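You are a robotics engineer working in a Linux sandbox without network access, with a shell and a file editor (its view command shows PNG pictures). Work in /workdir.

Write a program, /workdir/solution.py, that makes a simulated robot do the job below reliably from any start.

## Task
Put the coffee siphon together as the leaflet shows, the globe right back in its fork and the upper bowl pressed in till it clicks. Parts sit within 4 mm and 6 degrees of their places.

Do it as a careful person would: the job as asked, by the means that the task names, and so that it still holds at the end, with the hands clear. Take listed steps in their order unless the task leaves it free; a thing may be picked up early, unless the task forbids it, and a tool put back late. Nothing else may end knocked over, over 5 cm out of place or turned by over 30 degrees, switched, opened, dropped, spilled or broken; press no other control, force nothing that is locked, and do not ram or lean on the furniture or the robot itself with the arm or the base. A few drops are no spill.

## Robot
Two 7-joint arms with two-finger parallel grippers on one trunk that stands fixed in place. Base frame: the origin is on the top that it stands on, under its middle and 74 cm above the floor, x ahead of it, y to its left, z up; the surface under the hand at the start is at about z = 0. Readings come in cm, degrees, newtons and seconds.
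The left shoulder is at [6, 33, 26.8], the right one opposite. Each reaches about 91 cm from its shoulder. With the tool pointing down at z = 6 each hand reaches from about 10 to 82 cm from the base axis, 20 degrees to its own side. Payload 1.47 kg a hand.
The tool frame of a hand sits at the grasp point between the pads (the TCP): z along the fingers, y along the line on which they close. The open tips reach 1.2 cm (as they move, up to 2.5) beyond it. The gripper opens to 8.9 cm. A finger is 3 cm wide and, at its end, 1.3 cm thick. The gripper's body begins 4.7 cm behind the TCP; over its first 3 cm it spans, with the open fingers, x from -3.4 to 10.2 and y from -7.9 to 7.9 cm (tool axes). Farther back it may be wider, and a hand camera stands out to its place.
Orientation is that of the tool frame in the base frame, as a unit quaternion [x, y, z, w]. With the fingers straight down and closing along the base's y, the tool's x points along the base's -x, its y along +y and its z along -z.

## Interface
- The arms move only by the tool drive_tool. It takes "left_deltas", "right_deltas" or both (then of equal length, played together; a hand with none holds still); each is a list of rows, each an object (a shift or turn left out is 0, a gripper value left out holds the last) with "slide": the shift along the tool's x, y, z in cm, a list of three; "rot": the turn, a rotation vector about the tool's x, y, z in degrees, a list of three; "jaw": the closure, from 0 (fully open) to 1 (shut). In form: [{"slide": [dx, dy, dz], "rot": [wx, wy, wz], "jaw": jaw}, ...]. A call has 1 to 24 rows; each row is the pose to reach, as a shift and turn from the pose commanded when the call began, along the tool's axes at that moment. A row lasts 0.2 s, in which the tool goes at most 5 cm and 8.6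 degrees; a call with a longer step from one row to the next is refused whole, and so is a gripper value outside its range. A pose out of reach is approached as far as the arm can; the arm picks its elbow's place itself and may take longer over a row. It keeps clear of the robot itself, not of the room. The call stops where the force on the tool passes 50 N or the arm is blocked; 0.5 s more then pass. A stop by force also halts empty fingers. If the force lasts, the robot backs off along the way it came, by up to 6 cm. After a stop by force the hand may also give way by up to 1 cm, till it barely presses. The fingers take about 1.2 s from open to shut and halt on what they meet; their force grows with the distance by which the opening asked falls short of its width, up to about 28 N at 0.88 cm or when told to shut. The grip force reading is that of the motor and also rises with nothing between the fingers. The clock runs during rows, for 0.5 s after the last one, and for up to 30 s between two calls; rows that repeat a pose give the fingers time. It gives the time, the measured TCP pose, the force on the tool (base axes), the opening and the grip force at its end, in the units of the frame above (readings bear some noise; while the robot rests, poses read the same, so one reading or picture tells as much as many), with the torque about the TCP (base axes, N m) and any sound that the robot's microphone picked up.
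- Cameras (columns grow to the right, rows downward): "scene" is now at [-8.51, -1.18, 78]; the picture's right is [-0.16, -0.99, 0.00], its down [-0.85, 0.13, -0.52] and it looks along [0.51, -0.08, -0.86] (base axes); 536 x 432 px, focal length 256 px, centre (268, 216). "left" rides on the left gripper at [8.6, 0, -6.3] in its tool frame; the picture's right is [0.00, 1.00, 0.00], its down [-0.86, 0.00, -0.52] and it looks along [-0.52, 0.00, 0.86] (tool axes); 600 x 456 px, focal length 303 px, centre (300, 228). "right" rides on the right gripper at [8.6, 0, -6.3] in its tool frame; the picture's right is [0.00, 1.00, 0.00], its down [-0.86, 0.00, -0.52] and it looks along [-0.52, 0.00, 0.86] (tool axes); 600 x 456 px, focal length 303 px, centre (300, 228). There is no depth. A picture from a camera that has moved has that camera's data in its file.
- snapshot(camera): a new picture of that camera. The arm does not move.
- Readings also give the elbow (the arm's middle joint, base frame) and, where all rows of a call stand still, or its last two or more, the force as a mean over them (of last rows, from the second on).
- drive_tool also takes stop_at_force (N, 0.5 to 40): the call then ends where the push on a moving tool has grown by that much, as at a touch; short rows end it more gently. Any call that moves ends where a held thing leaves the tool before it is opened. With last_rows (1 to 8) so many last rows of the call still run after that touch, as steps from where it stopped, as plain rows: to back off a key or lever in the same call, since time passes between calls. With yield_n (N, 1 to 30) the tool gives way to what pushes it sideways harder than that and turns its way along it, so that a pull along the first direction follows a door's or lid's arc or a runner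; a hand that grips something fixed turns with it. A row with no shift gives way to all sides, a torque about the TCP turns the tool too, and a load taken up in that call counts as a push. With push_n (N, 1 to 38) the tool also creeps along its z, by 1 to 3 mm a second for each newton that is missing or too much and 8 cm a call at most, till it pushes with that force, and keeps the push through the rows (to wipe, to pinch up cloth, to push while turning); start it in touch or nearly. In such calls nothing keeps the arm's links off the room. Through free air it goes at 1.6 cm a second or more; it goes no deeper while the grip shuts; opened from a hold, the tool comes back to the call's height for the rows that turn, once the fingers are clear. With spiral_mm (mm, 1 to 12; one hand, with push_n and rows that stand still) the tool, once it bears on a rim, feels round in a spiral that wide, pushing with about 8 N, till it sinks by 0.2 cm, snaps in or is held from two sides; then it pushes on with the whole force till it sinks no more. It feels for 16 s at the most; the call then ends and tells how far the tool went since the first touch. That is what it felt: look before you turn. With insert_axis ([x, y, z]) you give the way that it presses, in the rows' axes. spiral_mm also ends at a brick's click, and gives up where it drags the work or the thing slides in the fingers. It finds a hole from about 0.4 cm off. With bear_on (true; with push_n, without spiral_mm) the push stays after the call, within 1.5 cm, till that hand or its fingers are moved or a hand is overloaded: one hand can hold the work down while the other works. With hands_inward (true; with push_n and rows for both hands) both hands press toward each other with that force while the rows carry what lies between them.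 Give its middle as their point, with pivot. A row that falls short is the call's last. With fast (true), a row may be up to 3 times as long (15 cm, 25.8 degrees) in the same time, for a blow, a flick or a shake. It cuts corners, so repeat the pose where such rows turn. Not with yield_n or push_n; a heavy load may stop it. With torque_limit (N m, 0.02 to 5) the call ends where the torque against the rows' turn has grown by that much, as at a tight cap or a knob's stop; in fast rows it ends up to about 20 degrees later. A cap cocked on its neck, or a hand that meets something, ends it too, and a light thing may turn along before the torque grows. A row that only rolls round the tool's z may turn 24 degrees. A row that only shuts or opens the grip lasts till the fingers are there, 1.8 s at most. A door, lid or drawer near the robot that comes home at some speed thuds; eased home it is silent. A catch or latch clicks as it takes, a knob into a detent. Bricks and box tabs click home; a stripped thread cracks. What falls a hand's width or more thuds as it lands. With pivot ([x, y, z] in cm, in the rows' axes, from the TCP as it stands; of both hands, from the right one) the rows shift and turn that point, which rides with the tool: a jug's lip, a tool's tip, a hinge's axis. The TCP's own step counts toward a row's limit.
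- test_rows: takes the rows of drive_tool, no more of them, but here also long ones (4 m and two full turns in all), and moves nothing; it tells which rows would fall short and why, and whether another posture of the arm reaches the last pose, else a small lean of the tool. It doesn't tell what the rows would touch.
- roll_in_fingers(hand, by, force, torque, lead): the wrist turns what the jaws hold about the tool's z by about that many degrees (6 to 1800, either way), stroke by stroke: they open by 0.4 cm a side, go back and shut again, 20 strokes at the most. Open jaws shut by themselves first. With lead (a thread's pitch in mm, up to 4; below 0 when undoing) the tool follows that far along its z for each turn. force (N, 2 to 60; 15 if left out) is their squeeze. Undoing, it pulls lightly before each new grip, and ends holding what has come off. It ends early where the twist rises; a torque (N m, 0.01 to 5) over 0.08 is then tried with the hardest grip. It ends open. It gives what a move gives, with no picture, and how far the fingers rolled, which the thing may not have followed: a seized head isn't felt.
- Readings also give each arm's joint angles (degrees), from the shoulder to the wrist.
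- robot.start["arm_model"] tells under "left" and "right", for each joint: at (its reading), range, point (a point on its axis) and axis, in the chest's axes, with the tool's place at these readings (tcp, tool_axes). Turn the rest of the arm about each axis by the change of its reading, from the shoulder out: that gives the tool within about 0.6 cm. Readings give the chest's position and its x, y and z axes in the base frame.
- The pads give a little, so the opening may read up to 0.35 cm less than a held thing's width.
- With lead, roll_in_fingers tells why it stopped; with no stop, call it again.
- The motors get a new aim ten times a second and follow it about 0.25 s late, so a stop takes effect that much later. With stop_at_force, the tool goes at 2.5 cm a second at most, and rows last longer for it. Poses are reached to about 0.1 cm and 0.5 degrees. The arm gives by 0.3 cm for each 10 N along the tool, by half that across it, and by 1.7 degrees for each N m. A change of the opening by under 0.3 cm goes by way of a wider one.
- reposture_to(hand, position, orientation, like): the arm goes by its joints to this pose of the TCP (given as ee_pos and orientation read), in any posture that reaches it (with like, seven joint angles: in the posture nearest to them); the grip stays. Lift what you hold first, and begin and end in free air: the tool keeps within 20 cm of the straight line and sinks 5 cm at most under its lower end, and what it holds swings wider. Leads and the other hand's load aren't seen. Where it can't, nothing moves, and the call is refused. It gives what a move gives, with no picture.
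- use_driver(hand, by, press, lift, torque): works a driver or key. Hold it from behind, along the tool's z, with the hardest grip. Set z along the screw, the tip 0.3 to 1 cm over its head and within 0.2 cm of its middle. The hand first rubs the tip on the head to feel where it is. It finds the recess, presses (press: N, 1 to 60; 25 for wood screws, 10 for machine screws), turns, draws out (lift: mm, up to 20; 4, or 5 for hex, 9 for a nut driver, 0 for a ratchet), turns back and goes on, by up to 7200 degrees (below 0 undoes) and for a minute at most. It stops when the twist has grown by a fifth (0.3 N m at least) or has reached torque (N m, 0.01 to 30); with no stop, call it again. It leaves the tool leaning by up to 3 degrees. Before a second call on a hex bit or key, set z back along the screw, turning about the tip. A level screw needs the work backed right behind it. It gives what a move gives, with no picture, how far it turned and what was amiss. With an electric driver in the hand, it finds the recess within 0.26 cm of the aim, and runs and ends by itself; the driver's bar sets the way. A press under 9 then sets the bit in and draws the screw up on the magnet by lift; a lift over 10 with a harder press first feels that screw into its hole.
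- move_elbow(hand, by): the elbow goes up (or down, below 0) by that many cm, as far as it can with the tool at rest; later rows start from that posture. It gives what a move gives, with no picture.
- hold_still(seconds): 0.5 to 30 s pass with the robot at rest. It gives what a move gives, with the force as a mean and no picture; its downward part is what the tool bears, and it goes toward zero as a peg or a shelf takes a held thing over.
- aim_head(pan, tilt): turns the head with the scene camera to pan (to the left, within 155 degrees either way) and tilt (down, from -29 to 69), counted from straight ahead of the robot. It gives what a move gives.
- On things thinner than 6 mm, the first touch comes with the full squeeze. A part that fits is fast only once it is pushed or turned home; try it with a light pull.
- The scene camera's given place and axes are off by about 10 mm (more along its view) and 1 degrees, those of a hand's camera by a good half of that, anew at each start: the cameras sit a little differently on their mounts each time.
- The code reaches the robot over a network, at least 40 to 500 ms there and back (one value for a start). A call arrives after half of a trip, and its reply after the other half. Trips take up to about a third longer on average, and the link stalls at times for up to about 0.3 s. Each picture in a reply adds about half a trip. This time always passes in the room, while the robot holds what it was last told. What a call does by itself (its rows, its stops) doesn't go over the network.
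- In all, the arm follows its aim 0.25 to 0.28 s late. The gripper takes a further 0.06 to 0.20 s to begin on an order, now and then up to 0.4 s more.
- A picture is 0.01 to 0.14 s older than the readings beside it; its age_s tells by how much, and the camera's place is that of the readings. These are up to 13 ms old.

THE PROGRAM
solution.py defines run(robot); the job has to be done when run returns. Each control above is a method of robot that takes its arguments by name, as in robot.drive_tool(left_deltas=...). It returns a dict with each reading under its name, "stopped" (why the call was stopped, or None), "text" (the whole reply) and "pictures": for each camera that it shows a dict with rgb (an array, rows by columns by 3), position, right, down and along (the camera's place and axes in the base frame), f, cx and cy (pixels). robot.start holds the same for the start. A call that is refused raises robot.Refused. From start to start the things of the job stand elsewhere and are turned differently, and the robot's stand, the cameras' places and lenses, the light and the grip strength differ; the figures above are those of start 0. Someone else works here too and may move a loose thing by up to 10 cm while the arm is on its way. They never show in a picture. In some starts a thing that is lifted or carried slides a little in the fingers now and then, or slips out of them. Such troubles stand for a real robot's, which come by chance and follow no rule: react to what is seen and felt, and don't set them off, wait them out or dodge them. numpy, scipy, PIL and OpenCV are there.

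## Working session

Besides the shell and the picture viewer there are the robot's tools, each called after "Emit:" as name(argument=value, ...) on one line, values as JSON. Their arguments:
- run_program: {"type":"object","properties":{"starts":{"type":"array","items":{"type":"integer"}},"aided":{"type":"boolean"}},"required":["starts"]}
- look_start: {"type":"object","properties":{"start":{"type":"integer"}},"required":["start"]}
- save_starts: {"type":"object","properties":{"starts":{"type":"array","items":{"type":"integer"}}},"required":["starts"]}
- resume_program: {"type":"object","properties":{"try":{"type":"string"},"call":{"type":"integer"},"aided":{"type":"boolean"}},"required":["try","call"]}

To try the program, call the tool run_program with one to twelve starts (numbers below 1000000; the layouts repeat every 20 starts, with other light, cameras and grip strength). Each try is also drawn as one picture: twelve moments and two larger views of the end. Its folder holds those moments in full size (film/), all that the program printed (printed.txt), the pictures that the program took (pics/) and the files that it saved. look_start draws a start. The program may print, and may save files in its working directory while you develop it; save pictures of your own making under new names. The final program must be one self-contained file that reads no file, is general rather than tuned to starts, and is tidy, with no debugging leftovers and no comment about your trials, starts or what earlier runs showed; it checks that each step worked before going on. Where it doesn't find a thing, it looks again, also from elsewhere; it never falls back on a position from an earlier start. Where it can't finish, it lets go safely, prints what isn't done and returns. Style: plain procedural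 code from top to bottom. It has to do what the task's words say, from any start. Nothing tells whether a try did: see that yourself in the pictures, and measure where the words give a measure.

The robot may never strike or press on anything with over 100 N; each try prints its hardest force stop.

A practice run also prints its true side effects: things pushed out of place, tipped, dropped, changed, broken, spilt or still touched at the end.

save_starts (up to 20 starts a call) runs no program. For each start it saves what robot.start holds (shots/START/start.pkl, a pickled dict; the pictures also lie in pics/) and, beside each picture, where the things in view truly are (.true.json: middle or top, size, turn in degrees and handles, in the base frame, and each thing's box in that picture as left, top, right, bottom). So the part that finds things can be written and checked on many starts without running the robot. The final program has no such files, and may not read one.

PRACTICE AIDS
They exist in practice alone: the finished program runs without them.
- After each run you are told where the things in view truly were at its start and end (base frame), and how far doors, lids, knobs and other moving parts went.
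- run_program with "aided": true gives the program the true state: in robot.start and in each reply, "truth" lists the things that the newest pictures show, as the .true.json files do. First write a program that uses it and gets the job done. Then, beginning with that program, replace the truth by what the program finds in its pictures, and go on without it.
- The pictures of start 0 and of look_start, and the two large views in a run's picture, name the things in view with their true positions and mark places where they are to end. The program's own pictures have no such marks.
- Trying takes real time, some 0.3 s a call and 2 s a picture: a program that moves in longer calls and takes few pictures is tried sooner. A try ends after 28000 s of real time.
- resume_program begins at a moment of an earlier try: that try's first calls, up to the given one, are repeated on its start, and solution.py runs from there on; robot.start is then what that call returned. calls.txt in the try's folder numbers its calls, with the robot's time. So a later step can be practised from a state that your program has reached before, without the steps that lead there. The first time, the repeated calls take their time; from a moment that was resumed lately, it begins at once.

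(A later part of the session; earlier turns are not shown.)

```bash
cd /workdir; cat src/a_geom.py src/b_shapes.py src/c_robot.py
```

```text
"""Assemble a coffee siphon: burner, globe, upper bowl, filter rod, lid.

Lengths are in cm, angles in degrees, forces in N. Poses are 4 x 4 matrices in the base frame.
"""
import re
from itertools import product

import cv2
import numpy as np
from scipy.ndimage import map_coordinates
from scipy.spatial import ConvexHull
from scipy.spatial.transform import Rotation

HANDS = ("left", "right")
UP = np.array([0.0, 0.0, 1.0])

# What is known at the moment: the robot's readings, the things' poses, the cameras' errors.
state = {}


class Trouble(Exception):
    """A step did not go as planned."""


# ---------------------------------------------------------------- poses

def unit(v):
    v = np.asarray(v, float)
    return v / np.maximum(np.linalg.norm(v, axis=-1, keepdims=True), 1e-9)


def shift(x=0.0, y=0.0, z=0.0):
    T = np.eye(4)
    T[:3, 3] = x, y, z
    return T


def turn(x=0.0, y=0.0, z=0.0):
    T = np.eye(4)
    T[:3, :3] = Rotation.from_rotvec([x, y, z], degrees=True).as_matrix()
    return T


def inverse(T):
    return np.linalg.inv(T)


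def apply(T, points):
    return points @ np.swapaxes(T[..., :3, :3], -1, -2) + T[..., None, :3, 3]


def from_twist(d):
    return shift(*d[:3]) @ turn(*d[3:])


def to_twist(T):
    return np.r_[T[:3, 3], Rotation.from_matrix(T[:3, :3]).as_rotvec(degrees=True)]


def angle_between(a, b):
    return np.degrees(np.arccos(np.clip(np.sum(unit(a) * unit(b), -1), -1, 1)))


def polyline(poses, step, angle):
    """The poses with as many put in between as keep the steps within the given sizes."""
    out = [poses[0]]
    for a, b in zip(poses, poses[1:]):
        d = to_twist(inverse(a) @ b)
        n = max(1, int(np.ceil(max(np.linalg.norm(d[:3]) / step, np.linalg.norm(d[3:]) / angle) - 1e-6)))
        out += [a @ from_twist(d * k / n) for k in range(1, n + 1)]
    return np.array(out)


# ---------------------------------------------------------------- shapes

DARK, WARM, PALE, GLASS, STEEL = range(5)


def distance_field(outline):
    """Signed distance to a flat outline: a grid, the place of its first cell and the cells' size."""
    low, high = outline.min(0) - 8, outline.max(0) + 8
    cell = (high - low).max() / 700
    size = ((high - low) / cell).astype(int)
    inside = np.zeros((size[1], size[0]), np.uint8)
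    cv2.fillPoly(inside, [np.round((outline - low) / cell * 16).astype(np.int32)], 1, shift=4)
    out, into = (cv2.distanceTransform(m, cv2.DIST_L2, cv2.DIST_MASK_PRECISE) for m in (1 - inside, inside))
    return (out - np.maximum(into - 1, 0)) * cell, low, cell


def sides(outline):
    """Start, span and outward normal of each side of a counter-clockwise outline."""
    span = np.roll(outline, -1, 0) - outline
    return outline, span, unit(span[:, ::-1] * [1, -1])


def spread(length, gap=0.35):
    n = max(1, int(round(length / gap)))
    return (np.arange(n) + 0.5) / n


def lathe(profile, colour, at=np.eye(4)):
    """A turned part from its (radius, height) profile.

    Each row of its edges is a point, the edge's direction and the normals of the two faces.
    """
    start, span, normal = sides(np.array(profile, float))

    def revolve(v, a):
        return np.stack([v[0] * np.cos(a), v[0] * np.sin(a), v[1] + 0 * a], 1)

    edges = []
    facets, half = np.arange(48) * np.pi / 24, np.pi / 48
    for i, (p, d, n) in enumerate(zip(start, span, normal)):
        if p[0] > 0 and normal[i - 1] @ d < 0:
            a = spread(max(2 * np.pi * p[0], 8)) * 2 * np.pi
            edges.append(np.stack([revolve(p, a), revolve((1, 0), a + np.pi / 2),
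                                   revolve(normal[i - 1], a), revolve(n, a)], 1))
        if max(p[0], p[0] + d[0]) > 0 and abs(d[1]) > 0.12:
            for t in spread(np.linalg.norm(d)):
                edges.append(np.stack([revolve(p + t * d, facets), revolve(unit(d), facets),
                                       revolve(n, facets - half), revolve(n, facets + half)], 1))
    whole = np.r_[start, start[::-1] * [-1, 1]] if start[0, 0] == 0 else start
    return {"field": distance_field(whole), "heights": None, "edges": np.concatenate(edges),
            "at": at, "colour": colour}


def prism(outline, low, high, colour, at=np.eye(4)):
    """A flat part from its outline and the heights of its two faces."""
    start, span, normal = sides(np.array(outline, float))
    edges = []
    for i, (p, d, n) in enumerate(zip(start, span, normal)):
        for z, face in ((low, -UP), (high, UP)):
            edges += [[[*(p + t * d), z], [*unit(d), 0], [*n, 0], face] for t in spread(np.linalg.norm(d))]
        if normal[i - 1] @ d < 0:
            edges += [[[*p, low + t * (high - low)], UP, [*normal[i - 1], 0], [*n, 0]]
                      for t in spread(high - low)]
    return {"field": distance_field(start), "heights": (low, high), "edges": np.array(edges, float),
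            "at": at, "colour": colour}


def block(x0, x1, y0, y1, z0, z1, colour, at=np.eye(4)):
    return prism([(x0, y0), (x1, y0), (x1, y1), (x0, y1)], z0, z1, colour, at)


def arc(x, y, radius, first, last, n=7):
    return [(x + radius * np.cos(a), y + radius * np.sin(a)) for a in np.radians(np.linspace(first, last, n))]


def mirrored(half):
    return half + [(x, -y) for x, y in half[::-1] if abs(y) > 1e-6]


def shape(*parts):
    edges = []
    for part in parts:
        e = part["edges"] @ part["at"][:3, :3].T
        e[:, 0] += part["at"][:3, 3]
        edges.append(e)
        part["from"] = inverse(part["at"])
    counts = [len(e) for e in edges]
    edges = np.concatenate(edges)
    return {"parts": parts, "edges": edges, "box": (edges[:, 0].min(0), edges[:, 0].max(0)),
            "colour": np.repeat([p["colour"] for p in parts], counts)}


def shape_distance(name, points, opaque_only=False):
    """Signed distance from points, given in a thing's own frame, to its surface."""
    best = np.full(len(points), 99.0)
    for part in SHAPES[name]["parts"]:
        if opaque_only and part["colour"] == GLASS:
            continue
        x, y, z = apply(part["from"], points).T
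        (grid, low, cell), heights = part["field"], part["heights"]
        u, v = (x, y) if heights else (np.hypot(x, y), z)
        u, v = (u - low[0]) / cell + 0.5, (v - low[1]) / cell + 0.5
        col, row = np.clip(u, 0, grid.shape[1] - 1), np.clip(v, 0, grid.shape[0] - 1)
        d = grid[row.astype(int), col.astype(int)] + np.maximum(abs(u - col), abs(v - row)) * cell
        if heights:
            h = np.maximum(heights[0] - z, z - heights[1])
            d = np.where((d > 0) & (h > 0), np.hypot(d, h), np.maximum(d, h))
        best = np.minimum(best, d)
    return best


def distance(things, points, reach=6.0, opaque_only=False):
    """Distance from each point to the nearest of the things; beyond reach it may be too small."""
    best = np.full(len(points), 99.0)
    for name, T in things.items():
        local = apply(inverse(T), points)
        low, high = SHAPES[name]["box"]
        d = np.linalg.norm(np.maximum(np.maximum(low - local, local - high), 0), axis=1)
        near = d < np.minimum(reach, np.maximum(best, 1e-3))
        if near.any():
            d[near] = shape_distance(name, local[near], opaque_only)
        best = np.minimum(best, d)
    return best


# The stand's frame lies under its ring, with x out of the fork; a part's lies at its lower end.
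BASE_TOP, RING_TOP, FORK_TOP, COLLAR_LOW, GLOBE_TOP = 1.4, 1.95, 16.55, 9.65, 11.2
COLLAR_RADIUS, BOWL_SEAT, BOWL_RIM, REST_TOP, LID_SEAT = 2.46, 9.5, 19.5, 10.4, 0.7
ROD_SEAT, ROD_TOP, ROD_SUNK = 4.5, 12.3, 1.4
ROD_IN_REST = shift(4.5, 0, REST_TOP - ROD_SEAT)
PARTS = ("burner", "globe", "bowl", "rod", "lid")
FIXTURES = ("stand", "rest", "leaflet")
BOARD = shift(9.63, 0, 0.58) @ turn(y=-30)

SHAPES = {
    "stand": shape(
        prism(mirrored(arc(4.15, 3.22, 3.05, 0, 95) + arc(-8.15, 2.14, 3.05, 95, 180)), 0, BASE_TOP, DARK),
        lathe([(2.7, BASE_TOP), (3.1, BASE_TOP), (3.1, 1.85), (3, RING_TOP), (2.8, RING_TOP), (2.7, 1.85)], STEEL),
        lathe([(0, BASE_TOP), (0.56, BASE_TOP), (0.56, 4.5), (0.85, 4.5), (1.3, 6), (1.3, 13), (0.88, 15), (0.56, 15),
               (0.56, 16.8), (0.85, 16.95), (0.85, 17.4), (0.65, 17.7), (0, 17.7)], STEEL, shift(-8.2)),
        prism(mirrored(arc(0, 0, 1.97, 180, 90) + [(2.65, 1.97), (3.4, 2.3), (3.4, 3), (-1.8, 3), (-4.2, 1.1),
                                                   (-9.45, 1.1)]), FORK_TOP - 0.6, FORK_TOP, STEEL)),
    "burner": shape(
        lathe([(0, 0), (2.3, 0), (2.48, 0.18), (2.48, 2.4), (2.32, 2.62), (1.15, 3.23), (1.15, 3.6), (0.62, 3.6),
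               (0.62, 4), (0.4, 4), (0.4, 4.4), (0.22, 4.6), (0, 4.6)], WARM)),
    "globe": shape(
        lathe([(1.65, COLLAR_LOW), (COLLAR_RADIUS, COLLAR_LOW), (COLLAR_RADIUS, GLOBE_TOP), (1.65, GLOBE_TOP)], DARK),
        lathe([(0, 0)] + arc(0, 3.8, 3.88, -77, 63, 14) + [(1.76, COLLAR_LOW), (0, COLLAR_LOW)], GLASS)),
    "bowl": shape(
        lathe([(0, 7.75), (1.3, 7.75), (1.55, 8.35), (1.58, BOWL_SEAT), (2.08, BOWL_SEAT), (2.08, 10.2), (0, 10.2)],
              DARK),
        lathe([(0, 0), (0.58, 0), (0.58, 7.75), (0, 7.75)], GLASS),
        lathe([(0, 10.2), (1.2, 10.2), (2.58, 11.25), (2.92, 12.6), (2.92, BOWL_RIM), (0, BOWL_RIM)], GLASS)),
    "rod": shape(
        lathe([(0, 0), (0.3, 0), (0.3, ROD_SEAT), (0.85, 4.7), (1.03, 5.3), (0.72, 6.3), (0.43, 6.8), (0.45, 10),
               (0.67, 10.6), (0.65, 12.1), (0.5, ROD_TOP), (0, ROD_TOP)], PALE)),
    "lid": shape(
        lathe([(0, 0), (2.3, 0), (2.58, LID_SEAT), (3.05, LID_SEAT), (3.07, 0.95), (2.9, 1.08), (0.72, 1.3),
               (0.88, 1.85), (0.88, 2.95), (0.75, 3.1), (0, 3.1)], DARK)),
    "rest": shape(
        block(-7.6, 7.6, -4, 4, 0, 0.6, WARM), block(-7, 7, -3.2, 3.2, 8.65, REST_TOP, WARM),
        block(-7, -6, -3.2, 3.2, 0.6, 8.65, WARM), block(6, 7, -3.2, 3.2, 0.6, 8.65, WARM)),
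    "leaflet": shape(
        block(-0.2, 0, -21, 21, 0, 30, PALE, BOARD), block(-9.65, 9.65, -21, 21, 0, 0.5, PALE),
        *[prism([(-8.5, 0.5), (9, 0.5), (-2.5, 20)], y - 0.15, y + 0.15, PALE, turn(x=90)) for y in (-14, 14)]),
    "unseen": shape(
        prism(mirrored([(100, 90), (-30, 90), (-30, 34)] + arc(6, 33, 16, 175, -175, 16) + [(-30, 32)]), 0, 27, PALE)),
}


# ---------------------------------------------------------------- the robot's body

OPEN = 8.9
ELBOW_RANGE = (20, 165)

# The robot keeps its elbows up: it does not take a posture in which one hangs lower than this.
MOST_SAG = 6


def tip_depth(width):
    """How far the fingertips reach beyond the TCP at this opening."""
    return np.sqrt(5.5 ** 2 - (width / 2 - 0.9) ** 2) - 3.0


def box_balls(x0, x1, y0, y1, z0, z1, gap=1.3):
    """Balls (x, y, z, radius) that fill a box, with bare points along its edges."""
    low, high = np.minimum([x0, y0, z0], [x1, y1, z1]), np.maximum([x0, y0, z0], [x1, y1, z1])
    r = (high - low).min() / 2
    core = np.meshgrid(*[np.linspace(a + r, b - r, int(np.ceil((b - a - 2 * r) / (1.3 * r) - 1e-6)) + 1)
                         for a, b in zip(low, high)])
    grid = np.stack(np.meshgrid(*[np.linspace(a, b, int(np.ceil((b - a) / gap)) + 1)
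                                  for a, b in zip(low, high)]), -1).reshape(-1, 3)
    rim = grid[(np.isclose(grid, low) | np.isclose(grid, high)).sum(1) >= 2]
    return np.r_[np.stack([*core, 0 * core[0] + r], -1).reshape(-1, 4), np.c_[rim, np.zeros(len(rim))]]


def finger_balls(width):
    y, z = width / 2, tip_depth(width)
    one = np.r_[box_balls(-1.55, 1.55, y, y + 1.3, z - 4.3, z, 1.1),
                [[0, y + 1.1, z - 5, 1.2], [0, y + 1.9, z - 6.1, 1.3]]]
    return np.r_[one, one * [1, -1, 1, 1]]


PALM = np.r_[
    box_balls(-2.7, 2.7, -4.9, 4.9, -10.1, -4.7, 2.5),
    [[0, y, z, 3.5] for y in (-1.8, 0, 1.8) for z in (-10, -12.3)],
    [[0, 0, z, 3.9] for z in (-15, -17.5, -20)],
    [[0, s * y, z, 0.9] for s in (-1, 1) for y, z in ((6.2, -4.6), (6.9, -5.5), (7.5, -6.6), (6.2, -7.3))],
    box_balls(-5.9, -3.4, -1.7, 1.7, -11.8, -8, 2),
    box_balls(7.2, 10.4, -1.5, 1.5, -9, -5.8, 1.7),
    [[x, 0, z, 0.8] for x, z in ((4, -11.6), (5.2, -10.8), (6.4, -10))],
]


def hand_balls(width):
    return np.r_[finger_balls(width), PALM]


def thing_balls(name):
    """Bare points on the surface of a thing that is carried."""
    points = SHAPES[name]["edges"][:, 0]
    _, keep = np.unique(np.round(points / 1.2), axis=0, return_index=True)
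    return np.c_[points[keep], np.zeros(len(keep))]


def moved(T, balls):
    points = apply(T, balls[:, :3])
    return np.concatenate([points, np.broadcast_to(balls[:, 3:], points.shape[:-1] + (1,))], -1)


def arm_model(given, chest):
    """An arm's model in the base frame, with each joint's turn as three matrices: 1, sine and 1 - cosine."""
    points, axes = np.array(given["point"]) + chest, unit(given["axis"])
    K = np.zeros((7, 4, 4))
    K[:, :3, :3] = np.cross(np.eye(3), axes[:, None])
    K[:, :3, 3] = np.cross(points, axes)
    tool = shift(*(given["tcp"] + chest))
    tool[:3, :3] = Rotation.from_matrix(np.array(given["tool_axes"]).T).as_matrix()
    limits = np.array(given["range"], float) + [4, -4]
    limits[3] = ELBOW_RANGE
    return {"at": np.array(given["at"]), "K": K, "tool": tool, "limits": limits.T,
            "lines": np.stack([np.c_[points, np.ones(7)], np.c_[axes, np.zeros(7)]], 2)}


def chain(hand, q):
    """Tool poses, joint points and joint axes for a stack of postures."""
    model = state["arms"][hand]
    a = np.radians(np.atleast_2d(q) - model["at"])[..., None, None]
    frames = np.eye(4) + np.sin(a) * model["K"] + (1 - np.cos(a)) * (model["K"] @ model["K"])
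    for i in range(1, 7):
        frames[:, i] = frames[:, i - 1] @ frames[:, i]
    lines = frames @ model["lines"]
    return frames[:, 6] @ model["tool"], lines[..., :3, 0], lines[..., :3, 1]


def arm_balls(T, points, axes):
    """Balls round the upper arm (the first 7), the elbow and forearm (9) and the wrist (the last 6)."""
    shoulder, top, elbow, wrist, flange = (points[:, i] for i in (1, 2, 3, 4, 6))
    upper, fore = top - shoulder, axes[:, 4] * np.sign(np.sum(axes[:, 4] * (elbow - wrist), 1))[:, None]
    knee, head = (wrist + 22 * fore + elbow) / 2, flange - 9.7 * T[:, :3, 2]
    balls = [(shoulder + f * upper + s * 6 * axes[:, 1], 5.8) for f in (0.1, 0.3) for s in (-1, 1)]
    balls += [(shoulder + f * upper, 6.5) for f in (0.5, 0.7, 0.9)]
    balls += [(p + s * 5 * axes[:, 3], 5.3) for p in (elbow, knee) for s in (-1, 1)]
    balls += [(wrist + d * fore, r) for d, r in ((24, 6), (19, 5), (14, 5), (10, 6), (6, 7))]
    balls += [(wrist + s * 3.5 * axes[:, 5], 4.4) for s in (-1, 1)]
    balls += [(p, 4.2) for p in (head, head - 2 * T[:, :3, 2], head + 3 * T[:, :3, 2], (head + wrist) / 2)]
    centres, radii = zip(*balls)
    return np.dstack([np.stack(centres, 1), np.tile(radii, (len(T), 1))])


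def column_balls(hand):
    x, y, z = state["arms"][hand]["lines"][0, :3, 0]
    return np.array([[x, y, h, 6.3] for h in np.linspace(0, z, 7)])


MAST = np.array([[0, 0, 2, 5.8], [0, 0, 6, 5.5], [2.5, 0, 10, 3.2]]
                + [[-0.11 * z, 0, z, 3.0] for z in range(10, 72, 3)] + [[-8, 0, 78, 10]], float)
ROUGH_HAND = np.array([[0, -4, -1, 3.5], [0, 4, -1, 3.5], [0, -3.5, -6.5, 5], [0, 3.5, -6.5, 5],
                       [0, 0, -12, 6.3], [0, 0, -18, 4.5], [8.5, 0, -7.5, 3]])


def body_balls(hand):
    """One arm with its hand and column, as it stands now and in the postures that are booked for it."""
    frames = chain(hand, [joints(hand), *state["booked"].get(hand, [])])
    return np.concatenate([*arm_balls(*frames), *moved(frames[0], ROUGH_HAND), column_balls(hand)])


def carried_balls(hand, width=None):
    """A hand, at this opening or as it is, with the part that it may hold, in the tool's frame."""
    balls = hand_balls(opening(hand) if width is None else width)
    if state["held"] and state["held"][0] == hand:
        _, name, hold = state["held"]
        return np.r_[balls, moved(inverse(hold), thing_balls(name))]
    return balls


def other(hand):
    return HANDS[hand == "left"]


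def joints(hand):
    return np.array(state["reading"][hand + "_joint angles"], float)


def tool_pose(hand):
    T = shift(*state["reading"][hand + "_ee_pos"])
    T[:3, :3] = Rotation.from_quat(state["reading"][hand + "_orientation"]).as_matrix()
    return T


def opening(hand):
    return state["reading"][hand + "_gripper_width"]


def solve_arm(hand, poses, seeds, rounds=40):
    """Postures for a stack of tool poses, each from its seed, and which of them reach their pose."""
    q, (low, high) = np.array(seeds, float), state["arms"][hand]["limits"]
    poses = np.broadcast_to(poses, (len(q), 4, 4))
    busy = np.arange(len(q))
    for _ in range(rounds):
        T, points, axes = chain(hand, q[busy])
        twist = Rotation.from_matrix(poses[busy, :3, :3] @ T[:, :3, :3].transpose(0, 2, 1)).as_rotvec()
        error = np.c_[poses[busy, :3, 3] - T[:, :3, 3], 20 * twist]
        J = np.concatenate([np.cross(axes, T[:, None, :3, 3] - points), 20 * axes], 2)
        step = np.degrees(J @ np.linalg.solve(J.transpose(0, 2, 1) @ J + 2 * np.eye(6), error[..., None]))[..., 0]
        step /= np.maximum(1, abs(step).max(1, keepdims=True) / 25)
        q[busy] = np.clip(q[busy] + step, low, high)
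        busy = busy[np.linalg.norm(error, axis=1) > 0.05]
        if not len(busy):
            break
    return q, ~np.isin(np.arange(len(q)), busy)


def seed_postures(hand, poses, rng):
    """Random postures with the elbow up and the arm turned toward each pose."""
    n, (shoulder, axis) = len(poses), state["arms"][hand]["lines"][0, :3].T
    way = poses[:, :3, 3] - 20 * poses[:, :3, 2] - shoulder
    q = rng.uniform([-45, -40, -50, 50, -170, -40, -170], [45, 40, 50, 140, 170, 140, 170], (n, 7))
    q[:, 0] += np.degrees(np.arctan2(way[:, 1], way[:, 0])) * axis[2]
    return np.clip(q, *state["arms"][hand]["limits"])


# ---------------------------------------------------------------- clearances

def world_gap(balls, things, reach=3.0):
    """Least gap of each set of balls to the things and the table."""
    flat = balls.reshape(-1, 4)
    gap = np.minimum(distance(things, flat[:, :3], reach + flat[:, 3]), flat[:, 2]) - flat[:, 3]
    return gap.reshape(balls.shape[:-1]).min(-1)


def balls_gap(a, b):
    """Least gap between two sets of balls, or between those of two stacks of sets."""
    p, q = a[..., :3], b[..., :3]
    squared = np.sum(p * p, -1)[..., None] + np.sum(q * q, -1)[..., None, :] - 2 * p @ np.swapaxes(q, -1, -2)
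    return (np.sqrt(abs(squared)) - a[..., :, None, 3] - b[..., None, :, 3]).min((-1, -2))


def arm_gap(hand, q, things):
    """Least gap of each posture's links to the things, and of its links and hand to the robot."""
    frames = chain(hand, q)
    arm, rough = arm_balls(*frames), moved(frames[0], ROUGH_HAND)
    end = np.concatenate([arm[:, -6:], rough], 1)
    return np.min([world_gap(arm, things), balls_gap(arm, MAST),
                   balls_gap(rough, MAST) + 1,
                   balls_gap(np.concatenate([arm, rough], 1), body_balls(other(hand))) - 1,
                   balls_gap(end, column_balls(hand)), balls_gap(end, arm[:, :7]) + 1,
                   balls_gap(rough, arm[:, 7:13]) + 2], 0)


def sag(points):
    """How far the elbow of each posture is below the highest place to which it could swing."""
    elbow, line = points[:, 3] - points[:, 1], unit(points[:, 4] - points[:, 1])
    out = elbow - line * np.sum(elbow * line, 1, keepdims=True)
    return np.linalg.norm(out, axis=1) * np.linalg.norm(line[:, :2], axis=1) - out[:, 2]


def follow(hand, q, path):
    """The postures along a stack of tool paths, from the first ones on, and which paths are kept to."""
    postures, good = [q], np.ones(len(q), bool)
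    for k in range(1, path.shape[1]):
        q, reached = solve_arm(hand, path[:, k], q, 8)
        good &= reached & (abs(q - postures[-1]).max(1) < 22)
        postures.append(q)
    return np.stack(postures, 1), good


def rank_postures(hand, paths, things, near, tries=10):
    """Ways for the arm along tool paths of equal length: (cost, path's index, postures), the best first."""
    rng = np.random.default_rng(state["plans"])
    state["plans"] += 1
    index = np.repeat(np.arange(len(paths)), tries)
    seeds = seed_postures(hand, paths[index, 0], rng)
    seeds[::tries] = near
    q, good = solve_arm(hand, paths[index, 0], seeds)
    if good.any():
        good[good] = arm_gap(hand, q[good], things) > 1
    if not good.any():
        return []
    q, kept = follow(hand, q[good], paths[index[good]])
    q, index = q[kept], index[good][kept]
    if not len(q):
        return []
    gap = arm_gap(hand, q.reshape(-1, 7), things).reshape(len(q), -1).min(1)
    low, high = state["arms"][hand]["limits"]
    slack = np.minimum(q - low, high - q).min((1, 2))
    bend = abs(q[:, :, 5]).min(1)
    hang = sag(chain(hand, q[:, 0])[1])
    cost = (np.maximum(4 - gap, 0) + np.maximum(20 - slack, 0) / 7 + np.maximum(20 - bend, 0) / 10
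            + np.maximum(hang - 1.5, 0) / 2 + abs(q[:, 0] - near).sum(1) / 200)
    return [(cost[i], index[i], q[i]) for i in np.argsort(cost) if gap[i] > 1 and slack[i] > 1 and hang[i] < MOST_SAG]


def joint_route(hand, start, goal, things, load, attempts):
    """A free route in joint space for the arm with these balls at its tool, or None.

    Where the straight one is blocked, a tree is grown from each end in so many attempts.
    """
    def room(q):
        tools, points, _ = chain(hand, q)
        balls = moved(tools, load)
        return np.min([world_gap(balls, things) - 2.5, arm_gap(hand, q, things) - 2, MOST_SAG - sag(points),
                       balls_gap(balls[:, ::12], np.r_[MAST, column_balls(hand), body_balls(other(hand))]) - 1], 0)

    ends = np.array([start, goal])
    excused = np.maximum(-room(ends), 0) + 0.1

    def advance(a, b):
        """The last posture on the straight way from a to b before anything comes too near."""
        q = np.linspace(a, b, int(abs(b - a).max() / 2) + 2)
        excuse = (excused * np.clip(1.3 - abs(q[:, None] - ends).max(2) / 15, 0, 1)).max(1)
        for first in range(1, len(q), 12):
            blocked = np.flatnonzero(room(q[first:first + 12]) + excuse[first:first + 12] < 0)
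            if len(blocked):
                return q[max(first + blocked[0] - 3, 0)]
        return b

    if advance(start, goal) is goal:
        return [start, goal]
    if not attempts:
        return None
    rng, lifts = np.random.default_rng(state["plans"]), np.repeat([10, 22], 2)
    seeds = start + rng.uniform(0, 1, (attempts, 1)) * (goal - start) + rng.normal(0, 15, (attempts, 7))
    seeds[:4] = start, goal, start, goal
    poses = chain(hand, seeds)[0]
    poses[:4, 2, 3] += lifts
    poses[4:, :3, 3] += rng.uniform(0.2, 1, (attempts - 4, 1)) * (
        rng.uniform([20, -35, 25], [60, 35, 60], (attempts - 4, 3)) - poses[4:, :3, 3])
    trees = [[[start]], [[goal]]]
    for attempt, target in enumerate(solve_arm(hand, poses, seeds, 12)[0]):
        grown, fixed = trees[attempt % 2], trees[1 - attempt % 2]
        branch = min(grown, key=lambda b: np.linalg.norm(b[-1] - target))
        node = advance(branch[-1], target)
        if abs(node - branch[-1]).max() < 3:
            continue
        grown.append(branch + [node])
        branch = min(fixed, key=lambda b: np.linalg.norm(b[-1] - node))
        reached = advance(branch[-1], node)
        if reached is node:
            left = (grown[-1] + branch[::-1])[::-1 if attempt % 2 else 1]
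            route = [left.pop(0)]
            while left:
                k = next(k for k in range(len(left))[::-1] if k == 0 or advance(route[-1], left[k]) is left[k])
                route, left = route + [left[k]], left[k + 1:]
            return route
        fixed.append(branch + [reached])
    return None


def first_route(options, things):
    """Of (cost, hand, tool pose, posture, opening), the best first, one that can be reached: (index, route)."""
    near_best = [k for k, option in enumerate(options[:10]) if option[0] < options[0][0] + 1]
    for k, attempts in [(k, 0) for k in near_best] + [(k, 60) for k in range(min(len(options), 8))]:
        _, hand, _, posture, width = options[k]
        route = joint_route(hand, joints(hand), posture, things, carried_balls(hand, width), attempts)
        if route:
            return k, route
    return None, None
```

```bash
cd /workdir; cat src/d_fit.py src/d_search.py src/e_move.py
```

```text
# ---------------------------------------------------------------- fitting shapes to the edges in pictures

FIRM = 1e-3
CAMERA_SLACK = {"scene": (1.5, 1.5, 2, 1.5, 1.5, 1.5), "left": (0.7, 0.7, 0.7, 0.8, 0.8, 0.8),
                "right": (0.7, 0.7, 0.7, 0.8, 0.8, 0.8)}


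def as_picture(camera, shot):
    """What is kept of a shot: the image, the camera, and the robot's parts that hide things in it."""
    pose = shift(*shot["position"])
    pose[:3, :3] = Rotation.from_matrix(np.array([shot["right"], shot["down"], shot["along"]]).T).as_matrix()
    hiding = [MAST[:-1] if camera in HANDS else MAST[:-7] * [1, 1, 1, 0.7]]
    for hand in HANDS:
        balls = finger_balls(opening(hand)) if hand == camera else hand_balls(opening(hand))
        hiding += [moved(tool_pose(hand), balls[balls[:, 3] > 0] + [0, 0, 0, 0.35]), column_balls(hand),
                   arm_balls(*chain(hand, joints(hand)))[0]]
    return {"camera": camera, "pose": pose, "f": shot["f"], "centre": np.array([shot["cx"], shot["cy"]]) - 0.5,
            "image": cv2.GaussianBlur(shot["rgb"].astype(np.float32), (0, 0), 0.6), "hiding": np.concatenate(hiding)}


def camera_pose(picture):
    return picture["pose"] @ from_twist(state["errors"][picture["camera"]])


def project(picture, points):
    """Pixels of points, and the points in the camera's frame."""
    local = apply(inverse(camera_pose(picture)), points)
    return picture["centre"] + picture["f"] * local[..., :2] / np.maximum(local[..., 2:], 0.5), local


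def in_picture(picture, points, border=6):
    pixels, local = project(picture, points)
    size = np.array(picture["image"].shape[1::-1])
    return (pixels > border).all(-1) & (pixels < size - 1 - border).all(-1) & (local[..., 2] > 2)


def in_sight(eye, points, things, balls, start=0.3):
    """Which points neither the opaque parts of the things nor the balls hide from the eye (or eyes)."""
    way, length = unit(eye - points), np.linalg.norm(eye - points, axis=1)
    along = way @ balls[:, :3].T - np.sum(way * points, 1)[:, None]
    squared = np.sum(balls[:, :3] ** 2, 1) - 2 * points @ balls[:, :3].T + np.sum(points ** 2, 1)[:, None]
    seen = ~((squared - along ** 2 < balls[:, 3] ** 2) & (along > 0) & (along < length[:, None] - 1)).any(1)
    gone, busy = np.full(len(points), float(start)), np.flatnonzero(seen)
    for _ in range(22):
        if not len(busy):
            break
        d = distance(things, points[busy] + way[busy] * gone[busy, None], 1.5, opaque_only=True)
        seen[busy[d < -0.02]] = False
        gone[busy] += np.maximum(d, 0.25)
        busy = busy[(d >= -0.02) & (gone[busy] < np.minimum(length[busy] - 2, 40))]
    return seen


def outline(name, T, eye):
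    """Indices of the edge samples that a thing turns toward an eye."""
    edges = SHAPES[name]["edges"]
    facing = np.einsum("nkj,nj->nk", edges[:, 2:], apply(inverse(T), eye[None]) - edges[:, 0]) > 0
    sharp = np.sum(edges[:, 2] * edges[:, 3], 1) < 0.5
    return np.flatnonzero((facing[:, 0] != facing[:, 1]) | (facing.all(1) & sharp))


def contours(pictures, name, things):
    """For each picture, the indices of a thing's edge samples that show in it."""
    points, eyes, found = apply(things[name], SHAPES[name]["edges"][:, 0]), [], []
    for picture in pictures:
        eye = camera_pose(picture)[:3, 3]
        index = outline(name, things[name], eye)
        index = index[in_picture(picture, points[index])]
        found.append(index[in_sight(eye, points[index], {}, picture["hiding"])])
        eyes.append(np.tile(eye, (len(found[-1]), 1)))
    seen = in_sight(np.concatenate(eyes), points[np.concatenate(found)], things, np.zeros((0, 4)))
    return [index[part] for index, part in zip(found, np.split(seen, np.cumsum([len(i) for i in found])))]


def find_edges(picture, name, T, index, reach):
    """For each edge sample: how far across the edge the picture shows it, how clearly, and the way across.

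    Offsets are in pixels, or in coarser steps where the thing is close.
    """
    edges = SHAPES[name]["edges"][index]
    points, turned = apply(T, edges[:, 0]), edges[:, 1:] @ T[:3, :3].T
    pixels, local = project(picture, points)
    along = project(picture, points + 0.35 * turned[:, 0])[0] - pixels
    zoom = np.maximum(picture["f"] / local[:, 2:] / 13, 1)
    spacing, along = np.linalg.norm(along, axis=1), unit(along) * zoom
    across = along[:, ::-1] * [1, -1]
    outward = project(picture, points + 0.1 * (turned[:, 1] + turned[:, 2]))[0] - pixels
    across *= np.where(np.sum(across * outward, 1) < 0, -1, 1)[:, None]
    steps = np.arange(-reach - 2, reach + 2.01, 0.5)
    profile = 0
    for offset in (-1.5, 0, 1.5):
        at = (pixels + offset * along)[:, None] + steps[:, None] * across[:, None]
        profile = profile + cv2.remap(picture["image"], at.astype(np.float32), None, cv2.INTER_LINEAR,
                                      borderMode=cv2.BORDER_REPLICATE) / 3
    level = profile.mean((1, 2))[:, None] + 20
    slope = profile[:, 4:-2] - profile[:, 2:-4]
    facing = np.einsum("nkj,nj->nk", turned[:, 1:], camera_pose(picture)[:3, 3] - points) > 0
    colour = SHAPES[name]["colour"][index, None]
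    unlikely = (colour == DARK) & (facing[:, :1] != facing[:, 1:]) & (slope.sum(2) < 0)
    strength = np.linalg.norm(slope, axis=2) * np.where(unlikely, 0.4, 1)
    line = np.linalg.norm(profile[:, 3:-3] - (profile[:, :-6] + profile[:, 6:]) / 2, axis=2)
    strength = np.where(colour == GLASS, line, strength) / level
    middle = strength[:, 1:-1]
    peaks = (middle >= strength[:, :-2]) & (middle >= strength[:, 2:])
    k = np.argmax(peaks * np.sqrt(middle) * np.exp(-0.7 * (steps[4:-4] / reach) ** 2), 1)
    rows = np.arange(len(k))
    a, b, c = (strength[rows, k + i] for i in range(3))
    offset = steps[4:-4][k] + np.clip(0.25 * (c - a) / np.maximum(2 * b - a - c, 1e-6), -0.5, 0.5)
    clarity = peaks[rows, k] * b ** 2 / (b ** 2 + 0.07 ** 2)
    share = np.minimum(spacing / 4, 1) * np.where(colour[:, 0] == GLASS, 0.5, 1)
    pull = np.c_[across, -np.sum(across * local[:, :2], 1) / local[:, 2]] * picture["f"] / local[:, 2:] / zoom ** 2
    return offset, clarity, share, pull, points, local


def fit(pictures, things, loose, reaches=(6, 4, 3, 2, 2), cameras=()):
    """Move the loose things, and mend the named cameras' errors, till the edges match the pictures.

    loose: for each name a frame, and how far the thing may shift and turn along that frame's axes.
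    In each picture an outline may also lie a little aside, or be a little too wide.
    Returns the poses and, for each loose thing, the share of its edges found and how many were looked for.
    """
    first, things, names = dict(things), dict(things), list(loose)
    slack = np.concatenate([loose[n][1] for n in names] + [CAMERA_SLACK[c] for c in cameras])
    x = np.concatenate([np.zeros(6 * len(names))] + [state["errors"][c] for c in cameras])
    for round_no, reach in enumerate(reaches):
        if round_no % 3 == 0:
            samples = {name: contours(pictures, name, things) for name in names}
        groups = []
        for name in names:
            for picture, index in zip(pictures, samples[name]):
                if len(index) < 5:
                    continue
                offset, clarity, share, pull, points, local = find_edges(picture, name, things[name], index, reach)
                frame, k = loose[name][0], 6 * names.index(name)
                g = pull @ camera_pose(picture)[:3, :3].T @ frame[:3, :3]
                J = np.zeros((len(index), len(x) + 3))
                J[:, k:k + 6] = np.c_[g, np.radians(np.cross(apply(inverse(frame), points) - x[k:k + 3], g))]
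                if picture["camera"] in cameras:
                    k = 6 * (len(names) + cameras.index(picture["camera"]))
                    J[:, k:k + 6] = -np.c_[pull, np.radians(np.cross(local, pull))]
                J[:, -3:] = np.c_[0.4 * unit(pull[:, :2]), np.full(len(index), 0.4)]
                groups.append({"name": name, "J": J, "offset": offset, "left": offset,
                               "weight": clarity * share, "share": share.sum()})
        step = np.zeros(len(x))
        for scale in np.geomspace(reach / 2, max(reach / 5, 0.5), 4):
            H, b = np.diag(slack ** -2.0), -x / slack ** 2
            for group in groups:
                weighted = group["J"].T * (group["weight"] / (1 + (group["left"] / scale) ** 2) ** 2 / (2 * scale) ** 2)
                A = weighted @ np.c_[group["J"], group["offset"]]
                group["own"] = np.linalg.solve(A[-3:, -4:-1] + np.eye(3), A[-3:])
                A = A[:-3] - A[:-3, -4:-1] @ group["own"]
                H, b = H + A[:, :-4], b + A[:, -1]
            step = np.linalg.solve(H, b)
            for group in groups:
                own = group["own"][:, -1] - group["own"][:, :-4] @ step
                group["left"] = group["offset"] - group["J"] @ np.r_[step, own]
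        x = x + step
        for k, name in enumerate(names):
            things[name] = loose[name][0] @ from_twist(x[6 * k:6 * k + 6]) @ inverse(loose[name][0]) @ first[name]
        for k, camera in enumerate(cameras, len(names)):
            state["errors"][camera] = x[6 * k:6 * k + 6]
    support = {}
    for name in names:
        own = [group for group in groups if group["name"] == name]
        sought = sum(group["share"] for group in own)
        support[name] = sum(g["weight"] @ np.exp(-g["left"] ** 2 / 1.3) for g in own) / max(sought, 1), sought
    return things, support


def centre_of(name, T):
    return apply(T, np.mean(SHAPES[name]["box"], 0)[None])[0]


def on_table(name, T, scale=1.0):
    """The ways in which a thing that stands or lies somewhere can be off its pose."""
    frame = shift(*centre_of(name, T)) @ turn(z=np.degrees(np.arctan2(T[1, 2], T[0, 2])))
    if T[2, 2] < 0.995:
        return frame, np.array([1.5, 1.5, 0.3, FIRM, 4, 10]) * scale
    return frame, np.array([1.5, 1.5, FIRM, FIRM, FIRM, 8 if name in FIXTURES else FIRM]) * scale




def adrift(name, T, cm, degrees):
    """The ways in which a part can be off its pose where nothing is known to hold it."""
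    return T @ shift(*np.mean(SHAPES[name]["box"], 0)), np.array([cm, cm, cm, degrees, degrees, FIRM])
# ---------------------------------------------------------------- searching pictures for things

CELL = 0.5
AREA = (-45, 95, -90, 90)

# The share of a thing's edges that pictures have to show for it to count as seen.
ENOUGH = {"stand": 0.5, "rest": 0.46, "leaflet": 0.36, "burner": 0.5, "globe": 0.42, "bowl": 0.37, "rod": 0.36,
          "lid": 0.52}

# The tilts at which each thing can rest on the table, the usual one first.
TILTS = {"stand": [0], "rest": [0], "burner": [0, 90, 138], "globe": [0, 102], "bowl": [79], "rod": [93],
         "lid": [0, 135]}


def resting(name, tilt):
    """A thing's pose when it rests at this tilt on the table, with its middle over the origin."""
    T = turn(y=tilt)
    low = apply(T, SHAPES[name]["edges"][:, 0])[:, 2].min()
    return shift(-centre_of(name, T)[0] * (tilt != 0), 0, -low) @ T


def colour_maps(picture):
    """How dark, warm and pale each pixel is against the table, how much like a thin line, and whether it counts."""
    if "maps" not in picture:
        image = picture["image"] + 2
        counts = np.ones(image.shape[:2], np.float32)
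        pixels, local = project(picture, picture["hiding"][:, :3])
        for pixel, depth, r in zip(pixels, local[:, 2], picture["hiding"][:, 3]):
            if depth > r and abs(pixel).max() < 3000:
                cv2.circle(counts, pixel.round().astype(int).tolist(), int(1.1 * picture["f"] * r / depth), 0, -1)
        table = np.stack(np.meshgrid(np.arange(-5, 60.0), np.arange(-35, 25.0), [0]), -1).reshape(-1, 3)
        u, v = project(picture, table[in_picture(picture, table)])[0].astype(int).T
        plain = image[v, u][counts[v, u] > 0]
        image = image / np.median(plain if len(plain) > 150 else image[counts >= counts.max()], 0)
        level = image.mean(2)
        chroma = cv2.GaussianBlur((image[..., 0] - image[..., 2]) / (3 * level), (0, 0), 1)
        warm = np.clip((chroma - 0.07) / 0.06, 0, 1)
        dark = np.clip((0.9 - level) / 0.35, 0, 1) * (1 - warm)
        pale = np.clip((chroma - 0.012) / 0.015, 0, 1) * (1 - warm) * np.clip((level - 0.5) / 0.2, 0, 1)
        pale = cv2.morphologyEx(pale, cv2.MORPH_CLOSE, np.ones((9, 9)))
        line = np.clip(abs(level - cv2.medianBlur(level, 5)) / 0.04, 0, 1)
        picture["maps"] = [m.astype(np.float32) * counts for m in (dark, warm, pale, line)], counts
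    return picture["maps"]


def seen_from_above(pictures, colour, z, area):
    """A colour's share at this height over the area, as a mean over the pictures."""
    x, y = np.meshgrid(np.arange(area[0], area[1], CELL), np.arange(area[2], area[3], CELL))
    total, weight = np.zeros(x.shape, np.float32), np.full(x.shape, 0.7, np.float32)
    for picture in pictures:
        (maps, counts), M = colour_maps(picture), inverse(camera_pose(picture))[:3]
        K = np.array([[picture["f"], 0, picture["centre"][0]], [0, picture["f"], picture["centre"][1]], [0, 0, 1]])
        plane = M @ [[CELL, 0, area[0]], [0, CELL, area[2]], [0, 0, z], [0, 0, 1]]
        ahead = M[2, 0] * x + M[2, 1] * y + M[2, 2] * z + M[2, 3] > 3
        for target, source in ((total, maps[colour]), (weight, counts)):
            target += ahead * cv2.warpPerspective(source, K @ plane, x.shape[::-1],
                                                  flags=cv2.INTER_LINEAR | cv2.WARP_INVERSE_MAP)
    return total / weight


def pattern(name, T):
    """Points that tell a thing by their colour from above: (points, colours, weights)."""
    inset = {"stand": 0.8, "rest": 0.8, "globe": 0.45, "rod": 0.4}.get(name, 0.6)
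    index = outline(name, T, np.array([0, 0, 1000.0]))
    edges, colours = SHAPES[name]["edges"][index], SHAPES[name]["colour"][index]
    points = apply(T, edges[:, 0])
    outward = unit((edges[:, 2] + edges[:, 3]) @ T[:3, :3].T * [1, 1, 0])
    keep = in_sight(points + 100 * UP, points + 0.1 * outward, {name: T}, np.zeros((0, 4))) & (colours != STEEL)
    keep &= in_sight(points - 100 * UP, points + 0.8 * outward, {name: T}, np.zeros((0, 4)))
    _, spaced = np.unique(np.round(points[keep] / (1.4 * inset)), axis=0, return_index=True)
    marks = []
    for point, way, colour in zip(points[keep][spaced], outward[keep][spaced], colours[keep][spaced]):
        if colour == GLASS:
            marks += [(point, GLASS, 1), (point + 2 * inset * way, GLASS, -0.5), (point - inset * way, DARK, -0.3)]
        else:
            marks += [(point - inset * way, colour, 1), (point + (0.4 + inset) * way, colour, -0.9)]
    return [np.array(column) for column in zip(*marks)]


def guesses(pictures, name, count):
    """Likely poses of a thing, from the colours in the pictures."""
    rim, layers, found = 28, {}, []
    wide = np.array(AREA) + np.array([-1, 1, -1, 1]) * rim * CELL
    for pose in [resting(name, tilt) for tilt in TILTS[name]]:
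        points, colours, weights = pattern(name, pose)
        keys = [(colour, round(z)) for colour, z in zip(colours, points[:, 2])]
        for key in set(keys) - set(layers):
            layers[key] = seen_from_above(pictures, *key, wide)
        rows, cols = np.array(layers[keys[0]].shape) - 2 * rim
        turns = range(0, 360, 10) if name in FIXTURES or pose[2, 2] < 0.99 else [0]
        scores = np.zeros((len(turns), rows, cols), np.float32)
        for score, angle in zip(scores, turns):
            cells = np.round(apply(turn(z=angle), points)[:, :2] / CELL).astype(int) + rim
            for (i, j), key, weight in zip(cells, keys, weights / weights[weights > 0].sum()):
                cv2.scaleAdd(layers[key][j:j + rows, i:i + cols], weight, score, score)
        for _ in range(count):
            k, j, i = np.unravel_index(scores.argmax(), scores.shape)
            found.append((scores[k, j, i], shift(AREA[0] + i * CELL, AREA[2] + j * CELL) @ turn(z=turns[k]) @ pose))
            scores[np.arange(k - 2, k + 3) % len(turns), max(j - 5, 0):j + 6, max(i - 5, 0):i + 6] = -1
    return sorted(found, key=lambda guess: -guess[0])[:count]


def leaflet_guesses(pictures):
    """Likely poses of the leaflet's easel: those whose silhouette covers most of what is pale."""
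    corners = np.array([(x, y, z) for x, z in ((-9.65, 0), (9.65, 0), (-5.4, 26.6)) for y in (-21, 21)], float)
    gains = [cv2.resize(1.6 * maps[PALE] - 0.6 * counts, None, fx=1 / 8, fy=1 / 8, interpolation=cv2.INTER_AREA)
             for maps, counts in map(colour_maps, pictures)]

    def cover(places):
        poses, total = np.array([shift(x, y) @ turn(z=a) for x, y, a in places]), np.zeros(len(places))
        for picture, gain in zip(pictures, gains):
            pixels = np.clip(project(picture, apply(poses, corners))[0], -8000, 8000).round().astype(np.int32)
            for k, polygon in enumerate(pixels):
                total[k] += np.vdot(cv2.fillConvexPoly(0 * gain, cv2.convexHull(polygon), 1, shift=3), gain)
        return total, poses

    x0, x1, y0, y1 = AREA
    grid, found = np.mgrid[x0:x1:10, y0:y1:10, 0:360:30].reshape(3, -1).T, []
    best = grid[np.argsort(-cover(grid)[0])[:3]]
    for place in np.r_[best, best + [0, 0, 180]]:
        for size in np.geomspace(4, 0.7, 9):
            near = place + size * np.mgrid[-1:2, -1:2, -2:3:2].reshape(3, -1).T
            total, poses = cover(near)
            place = near[total.argmax()]
        found.append((total.max(), poses[total.argmax()]))
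    return sorted(found, key=lambda guess: -guess[0])


def clashes(name, T):
    """Whether a thing at this pose would stick in another one or in the robot."""
    points = apply(T, thing_balls(name)[:, :3])
    balls = np.r_[MAST[:3], column_balls("left"), column_balls("right")]
    inside = distance(surroundings(name, "unseen"), points, 1.0, opaque_only=True) < -0.3
    return inside.mean() > 0.08 or balls_gap(np.c_[points, np.zeros(len(points))], balls) < -2.5


def recognise(pictures, name, candidates, cameras=()):
    """Fit the candidate poses of a thing to the pictures and keep the best, if it is good enough."""
    errors, best = dict(state["errors"]), None
    reaches = (16, 12, 8, 6, 4, 3, 2) if name == "leaflet" else (10, 7, 5, 3, 2, 2)
    for T in candidates:
        state["errors"] = dict(errors)
        things, support = fit(pictures, {**surroundings("unseen"), name: T}, {name: on_table(name, T, 2)},
                              reaches, cameras)
        if name in PARTS and support[name][0] < ENOUGH[name] + 0.15:
            propped = fit(pictures, things, {name: adrift(name, things[name], 1.5, 12)}, reaches)
            if propped[1][name][0] > support[name][0] + 0.1:
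                things, support = propped
        share, sought = support[name]
        share *= sought / (sought + 10)
        if sought > 40 and share > ENOUGH[name] and (not best or share > best[0]):
            best = share, things[name], state["errors"]
            if share > ENOUGH[name] + 0.22:
                break
    state["errors"] = best[2] if best else errors
    state["things"].pop(name, None)
    if best:
        state["things"][name] = best[1]
    return bool(best)


def find(pictures, name, hints, cameras=()):
    """Search the pictures for a thing, at the hinted poses or resting anywhere. Tells whether it is there."""
    if name == "rod" and "rest" in state["things"]:
        if recognise(pictures, name, [state["things"]["rest"] @ turn(z=a) @ ROD_IN_REST for a in (0, 180)]):
            return True
    found = leaflet_guesses(pictures) if name == "leaflet" else guesses(pictures, name, 12)
    likely = [T for score, T in found if score > 0.4 * found[0][0] and not clashes(name, T)]
    return recognise(pictures, name, hints + likely[:6], cameras)


def any_way_round(pictures, name, middle):
    """The poses about a point, out of all ways round, whose edges the pictures match best."""
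    ranked, things = [], surroundings("unseen")
    for tilt in range(0, 181, 30):
        count = max(1, round(10 * np.sin(np.radians(tilt))))
        for a in np.arange(count) * 360 / count:
            T = turn(z=a) @ resting(name, tilt)
            T = shift(*middle[:2], max(middle[2] - centre_of(name, T)[2] - 0.7, 0)) @ T
            fitted, support = fit(pictures, {**things, name: T}, {name: adrift(name, T, 2, 20)}, (16, 12, 8, 5, 3))
            ranked.append((support[name][0], fitted[name]))
    return [T for _, T in sorted(ranked, key=lambda entry: -entry[0])[:4]]


# ---------------------------------------------------------------- moving

CAMERA = shift(8.6, 0, -6.3) @ turn(y=-31.2) @ turn(z=90)


def surroundings(*without):
    return {name: T for name, T in state["things"].items() if name not in without}


def call(control, **arguments):
    """Use one of the robot's controls and keep its readings."""
    try:
        reply = getattr(state["robot"], control)(**arguments)
    except state["robot"].Refused as refusal:
        raise Trouble(f"{control} was refused: {refusal}") from refusal
    if "left_ee_pos" in reply:
        state["reading"] = reply
        state["sounds"] += re.findall(r"heard: (.*)", reply["text"])
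        if state["held"]:
            hand, name, hold = state["held"]
            state["things"][name] = tool_pose(hand) @ inverse(hold)
    return reply


def clicked():
    """Whether the bowl has been heard to click in, and not to pop out again."""
    heard = re.findall("snap|click|pop", " ".join(state["sounds"]))
    return bool(heard) and heard[-1] != "pop"


def pause(seconds=0.5):
    call("hold_still", seconds=seconds)


def check_hold():
    """Make sure that the part which is being carried is still between the fingers."""
    if state["held"]:
        hand, name, _ = state["held"]
        if state["reading"][hand + "_grip_force"] < 12 or state["reading"].get("stopped"):
            pause(1.5)
        if opening(hand) < 0.4 or state["reading"][hand + "_grip_force"] < 5:
            state["held"] = None
            del state["things"][name]
            state["doubted"].add(name)
            raise Trouble(f"the {name} is no longer in the fingers")


def drive(hand, poses, **options):
    """Move the tool through the poses, one row each. Returns why it stopped, or None."""
    for first in range(0, len(poses), 24):
        part = poses[first:first + 24]
        twists = [to_twist(inverse(state["aim"][hand]) @ T) for T in part]
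        rows = [{"slide": d[:3].tolist(), "rot": d[3:].tolist()} for d in twists]
        stopped = call("drive_tool", **{hand + "_deltas": rows}, **options)["stopped"]
        if not stopped and (abs(to_twist(inverse(part[-1]) @ tool_pose(hand))) > [2, 2, 2, 5, 5, 5]).any():
            stopped = "out of reach"
        state["aim"][hand] = tool_pose(hand) if stopped else part[-1]
        check_hold()
        if stopped:
            return stopped
    return None


def glide(hand, *poses, step=2.0, **options):
    """Move the tool in straight lines from pose to pose. Returns why it stopped, or None."""
    return drive(hand, polyline([state["aim"][hand], *poses], step, 2 * step)[1:], **options)


def home_in(hand, goal, **options):
    """Glide to a pose and take up what the arm lags behind its aim. Returns why it stopped, or None."""
    stopped = glide(hand, goal, **options)
    for _ in range(3):
        miss = inverse(tool_pose(hand)) @ goal
        if stopped or (abs(to_twist(miss)) < [0.04, 0.04, 0.04, 0.25, 0.25, 0.25]).all():
            break
        stopped = glide(hand, state["aim"][hand] @ miss, **options)
    return stopped


def set_opening(hand, width):
    call("drive_tool", **{hand + "_deltas": [{"jaw": float(np.clip(1 - width / OPEN, 0, 1))}]})


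def reposture(hand, end, goal):
    """Take the arm to a posture, in halves if the robot refuses the whole way. Tells whether it got there."""
    try:
        stopped = call("reposture_to", hand=hand, position=goal[:3, 3].tolist(), like=end.tolist(),
                       orientation=Rotation.from_matrix(goal[:3, :3]).as_quat().tolist())["stopped"]
    except Trouble:
        middle = (joints(hand) + end) / 2
        return (abs(end - middle).max() > 8 and reposture(hand, middle, chain(hand, middle)[0][0])
                and abs(joints(hand) - end).max() < 1.5 * abs(end - middle).max() and reposture(hand, end, goal))
    state["aim"][hand] = tool_pose(hand) if stopped else goal
    check_hold()
    if stopped:
        raise Trouble(f"the {hand} arm stopped: {stopped}")
    elbows = chain(hand, [joints(hand), end])[1][:, 3]
    return np.linalg.norm(elbows[0] - elbows[1]) < 4 and abs(joints(hand) - end).max() < 60


def travel(options, things):
    """Take an arm to the best that it can reach of (cost, hand, tool pose, posture, opening or None).

    Where the robot refuses a route or leaves it, a new one is planned. Returns the option's index, or None.
    """
    order = list(range(len(options)))
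    for _ in range(4):
        k, route = first_route([options[i] for i in order], things)
        if not route:
            break
        chosen = order.pop(k)
        _, hand, goal, _, width = options[chosen]
        if width is not None:
            set_opening(hand, width)
        stops = [q for a, b in zip(route, route[1:]) for q in np.linspace(a, b, int(abs(b - a).max() / 60) + 2)[1:]]
        if all(reposture(hand, q, goal if q is stops[-1] else chain(hand, q)[0][0]) for q in stops):
            return chosen
        order = [i for i in order if options[i][1] == hand] + [chosen]
    return None


def go_to_one_of(hand, poses):
    """Take the empty hand to the easiest of the poses. Tells whether there was one."""
    things = surroundings()
    poses = poses[world_gap(moved(poses, carried_balls(hand)), things) > 2.5]
    ranked = rank_postures(hand, poses[:, None], things, joints(hand), 6)[:3] if len(poses) else []
    return travel([(cost, hand, poses[i], q[0], None) for cost, i, q in ranked], things) is not None


def view_poses(target, away, leans, bearings, rolls=range(0, 360, 30)):
    """Tool poses that aim the hand's camera at a point, leaning from straight above toward the bearings."""
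    return np.array([shift(*target) @ turn(z=b) @ turn(y=lean) @ shift(z=away) @ turn(z=r - b) @ turn(x=180)
                     for lean in leans for b in bearings for r in rolls]) @ inverse(CAMERA)


def park(hand):
    """Fold an arm away, high and to its own side, with its camera on the table there."""
    side = 1 if hand == "left" else -1
    for x, y in ((36, 48), (46, 36), (20, 52)):
        poses = view_poses((x, side * y, 0), 58, [20], [side * 130])
        if np.linalg.norm((tool_pose(hand) @ CAMERA - poses[0] @ CAMERA)[:3, 3]) < 2 or go_to_one_of(hand, poses):
            return


def withdraw(hand):
    """Draw a hand, with what it holds, out from among the things and up."""
    tool, balls = tool_pose(hand), carried_balls(hand)
    things = surroundings("unseen", *(state["held"] or ())[1:2])
    if tool[2, 3] > 40 and world_gap(moved(tool[None], balls), things)[0] > 2.5:
        return
    frame = state["things"].get("stand", np.eye(4))
    ways = [-tool[:3, 2]] + [(frame @ turn(z=a))[:3, 0] + 0.04 * UP for a in range(0, 360, 45)]
    rise, choices = shift(z=max(34 - tool[2, 3], 9)), []
    for out in [0 * UP] + [far * way for far in (4, 8, 14) for way in ways]:
        corners = [shift(*out) @ tool, rise @ shift(*out) @ tool]
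        path = polyline([tool, *corners], 1.5, 1)[1:]
        postures, kept = follow(hand, joints(hand)[None], path[None, ::3])
        gaps = np.r_[world_gap(moved(path, balls), things), arm_gap(hand, postures[0], things)]
        choices.append((np.sum(np.maximum(0.5 - gaps, 0) ** 2) + 0.02 * np.linalg.norm(out) + 0.5 * (not kept[0]),
                        corners))
    corners = min(choices, key=lambda choice: choice[0])[1]
    glide(hand, corners[0], shift(z=6) @ corners[0], stop_at_force=8)
    glide(hand, shift(z=corners[1][2, 3] - state["aim"][hand][2, 3]) @ state["aim"][hand], step=3)
```

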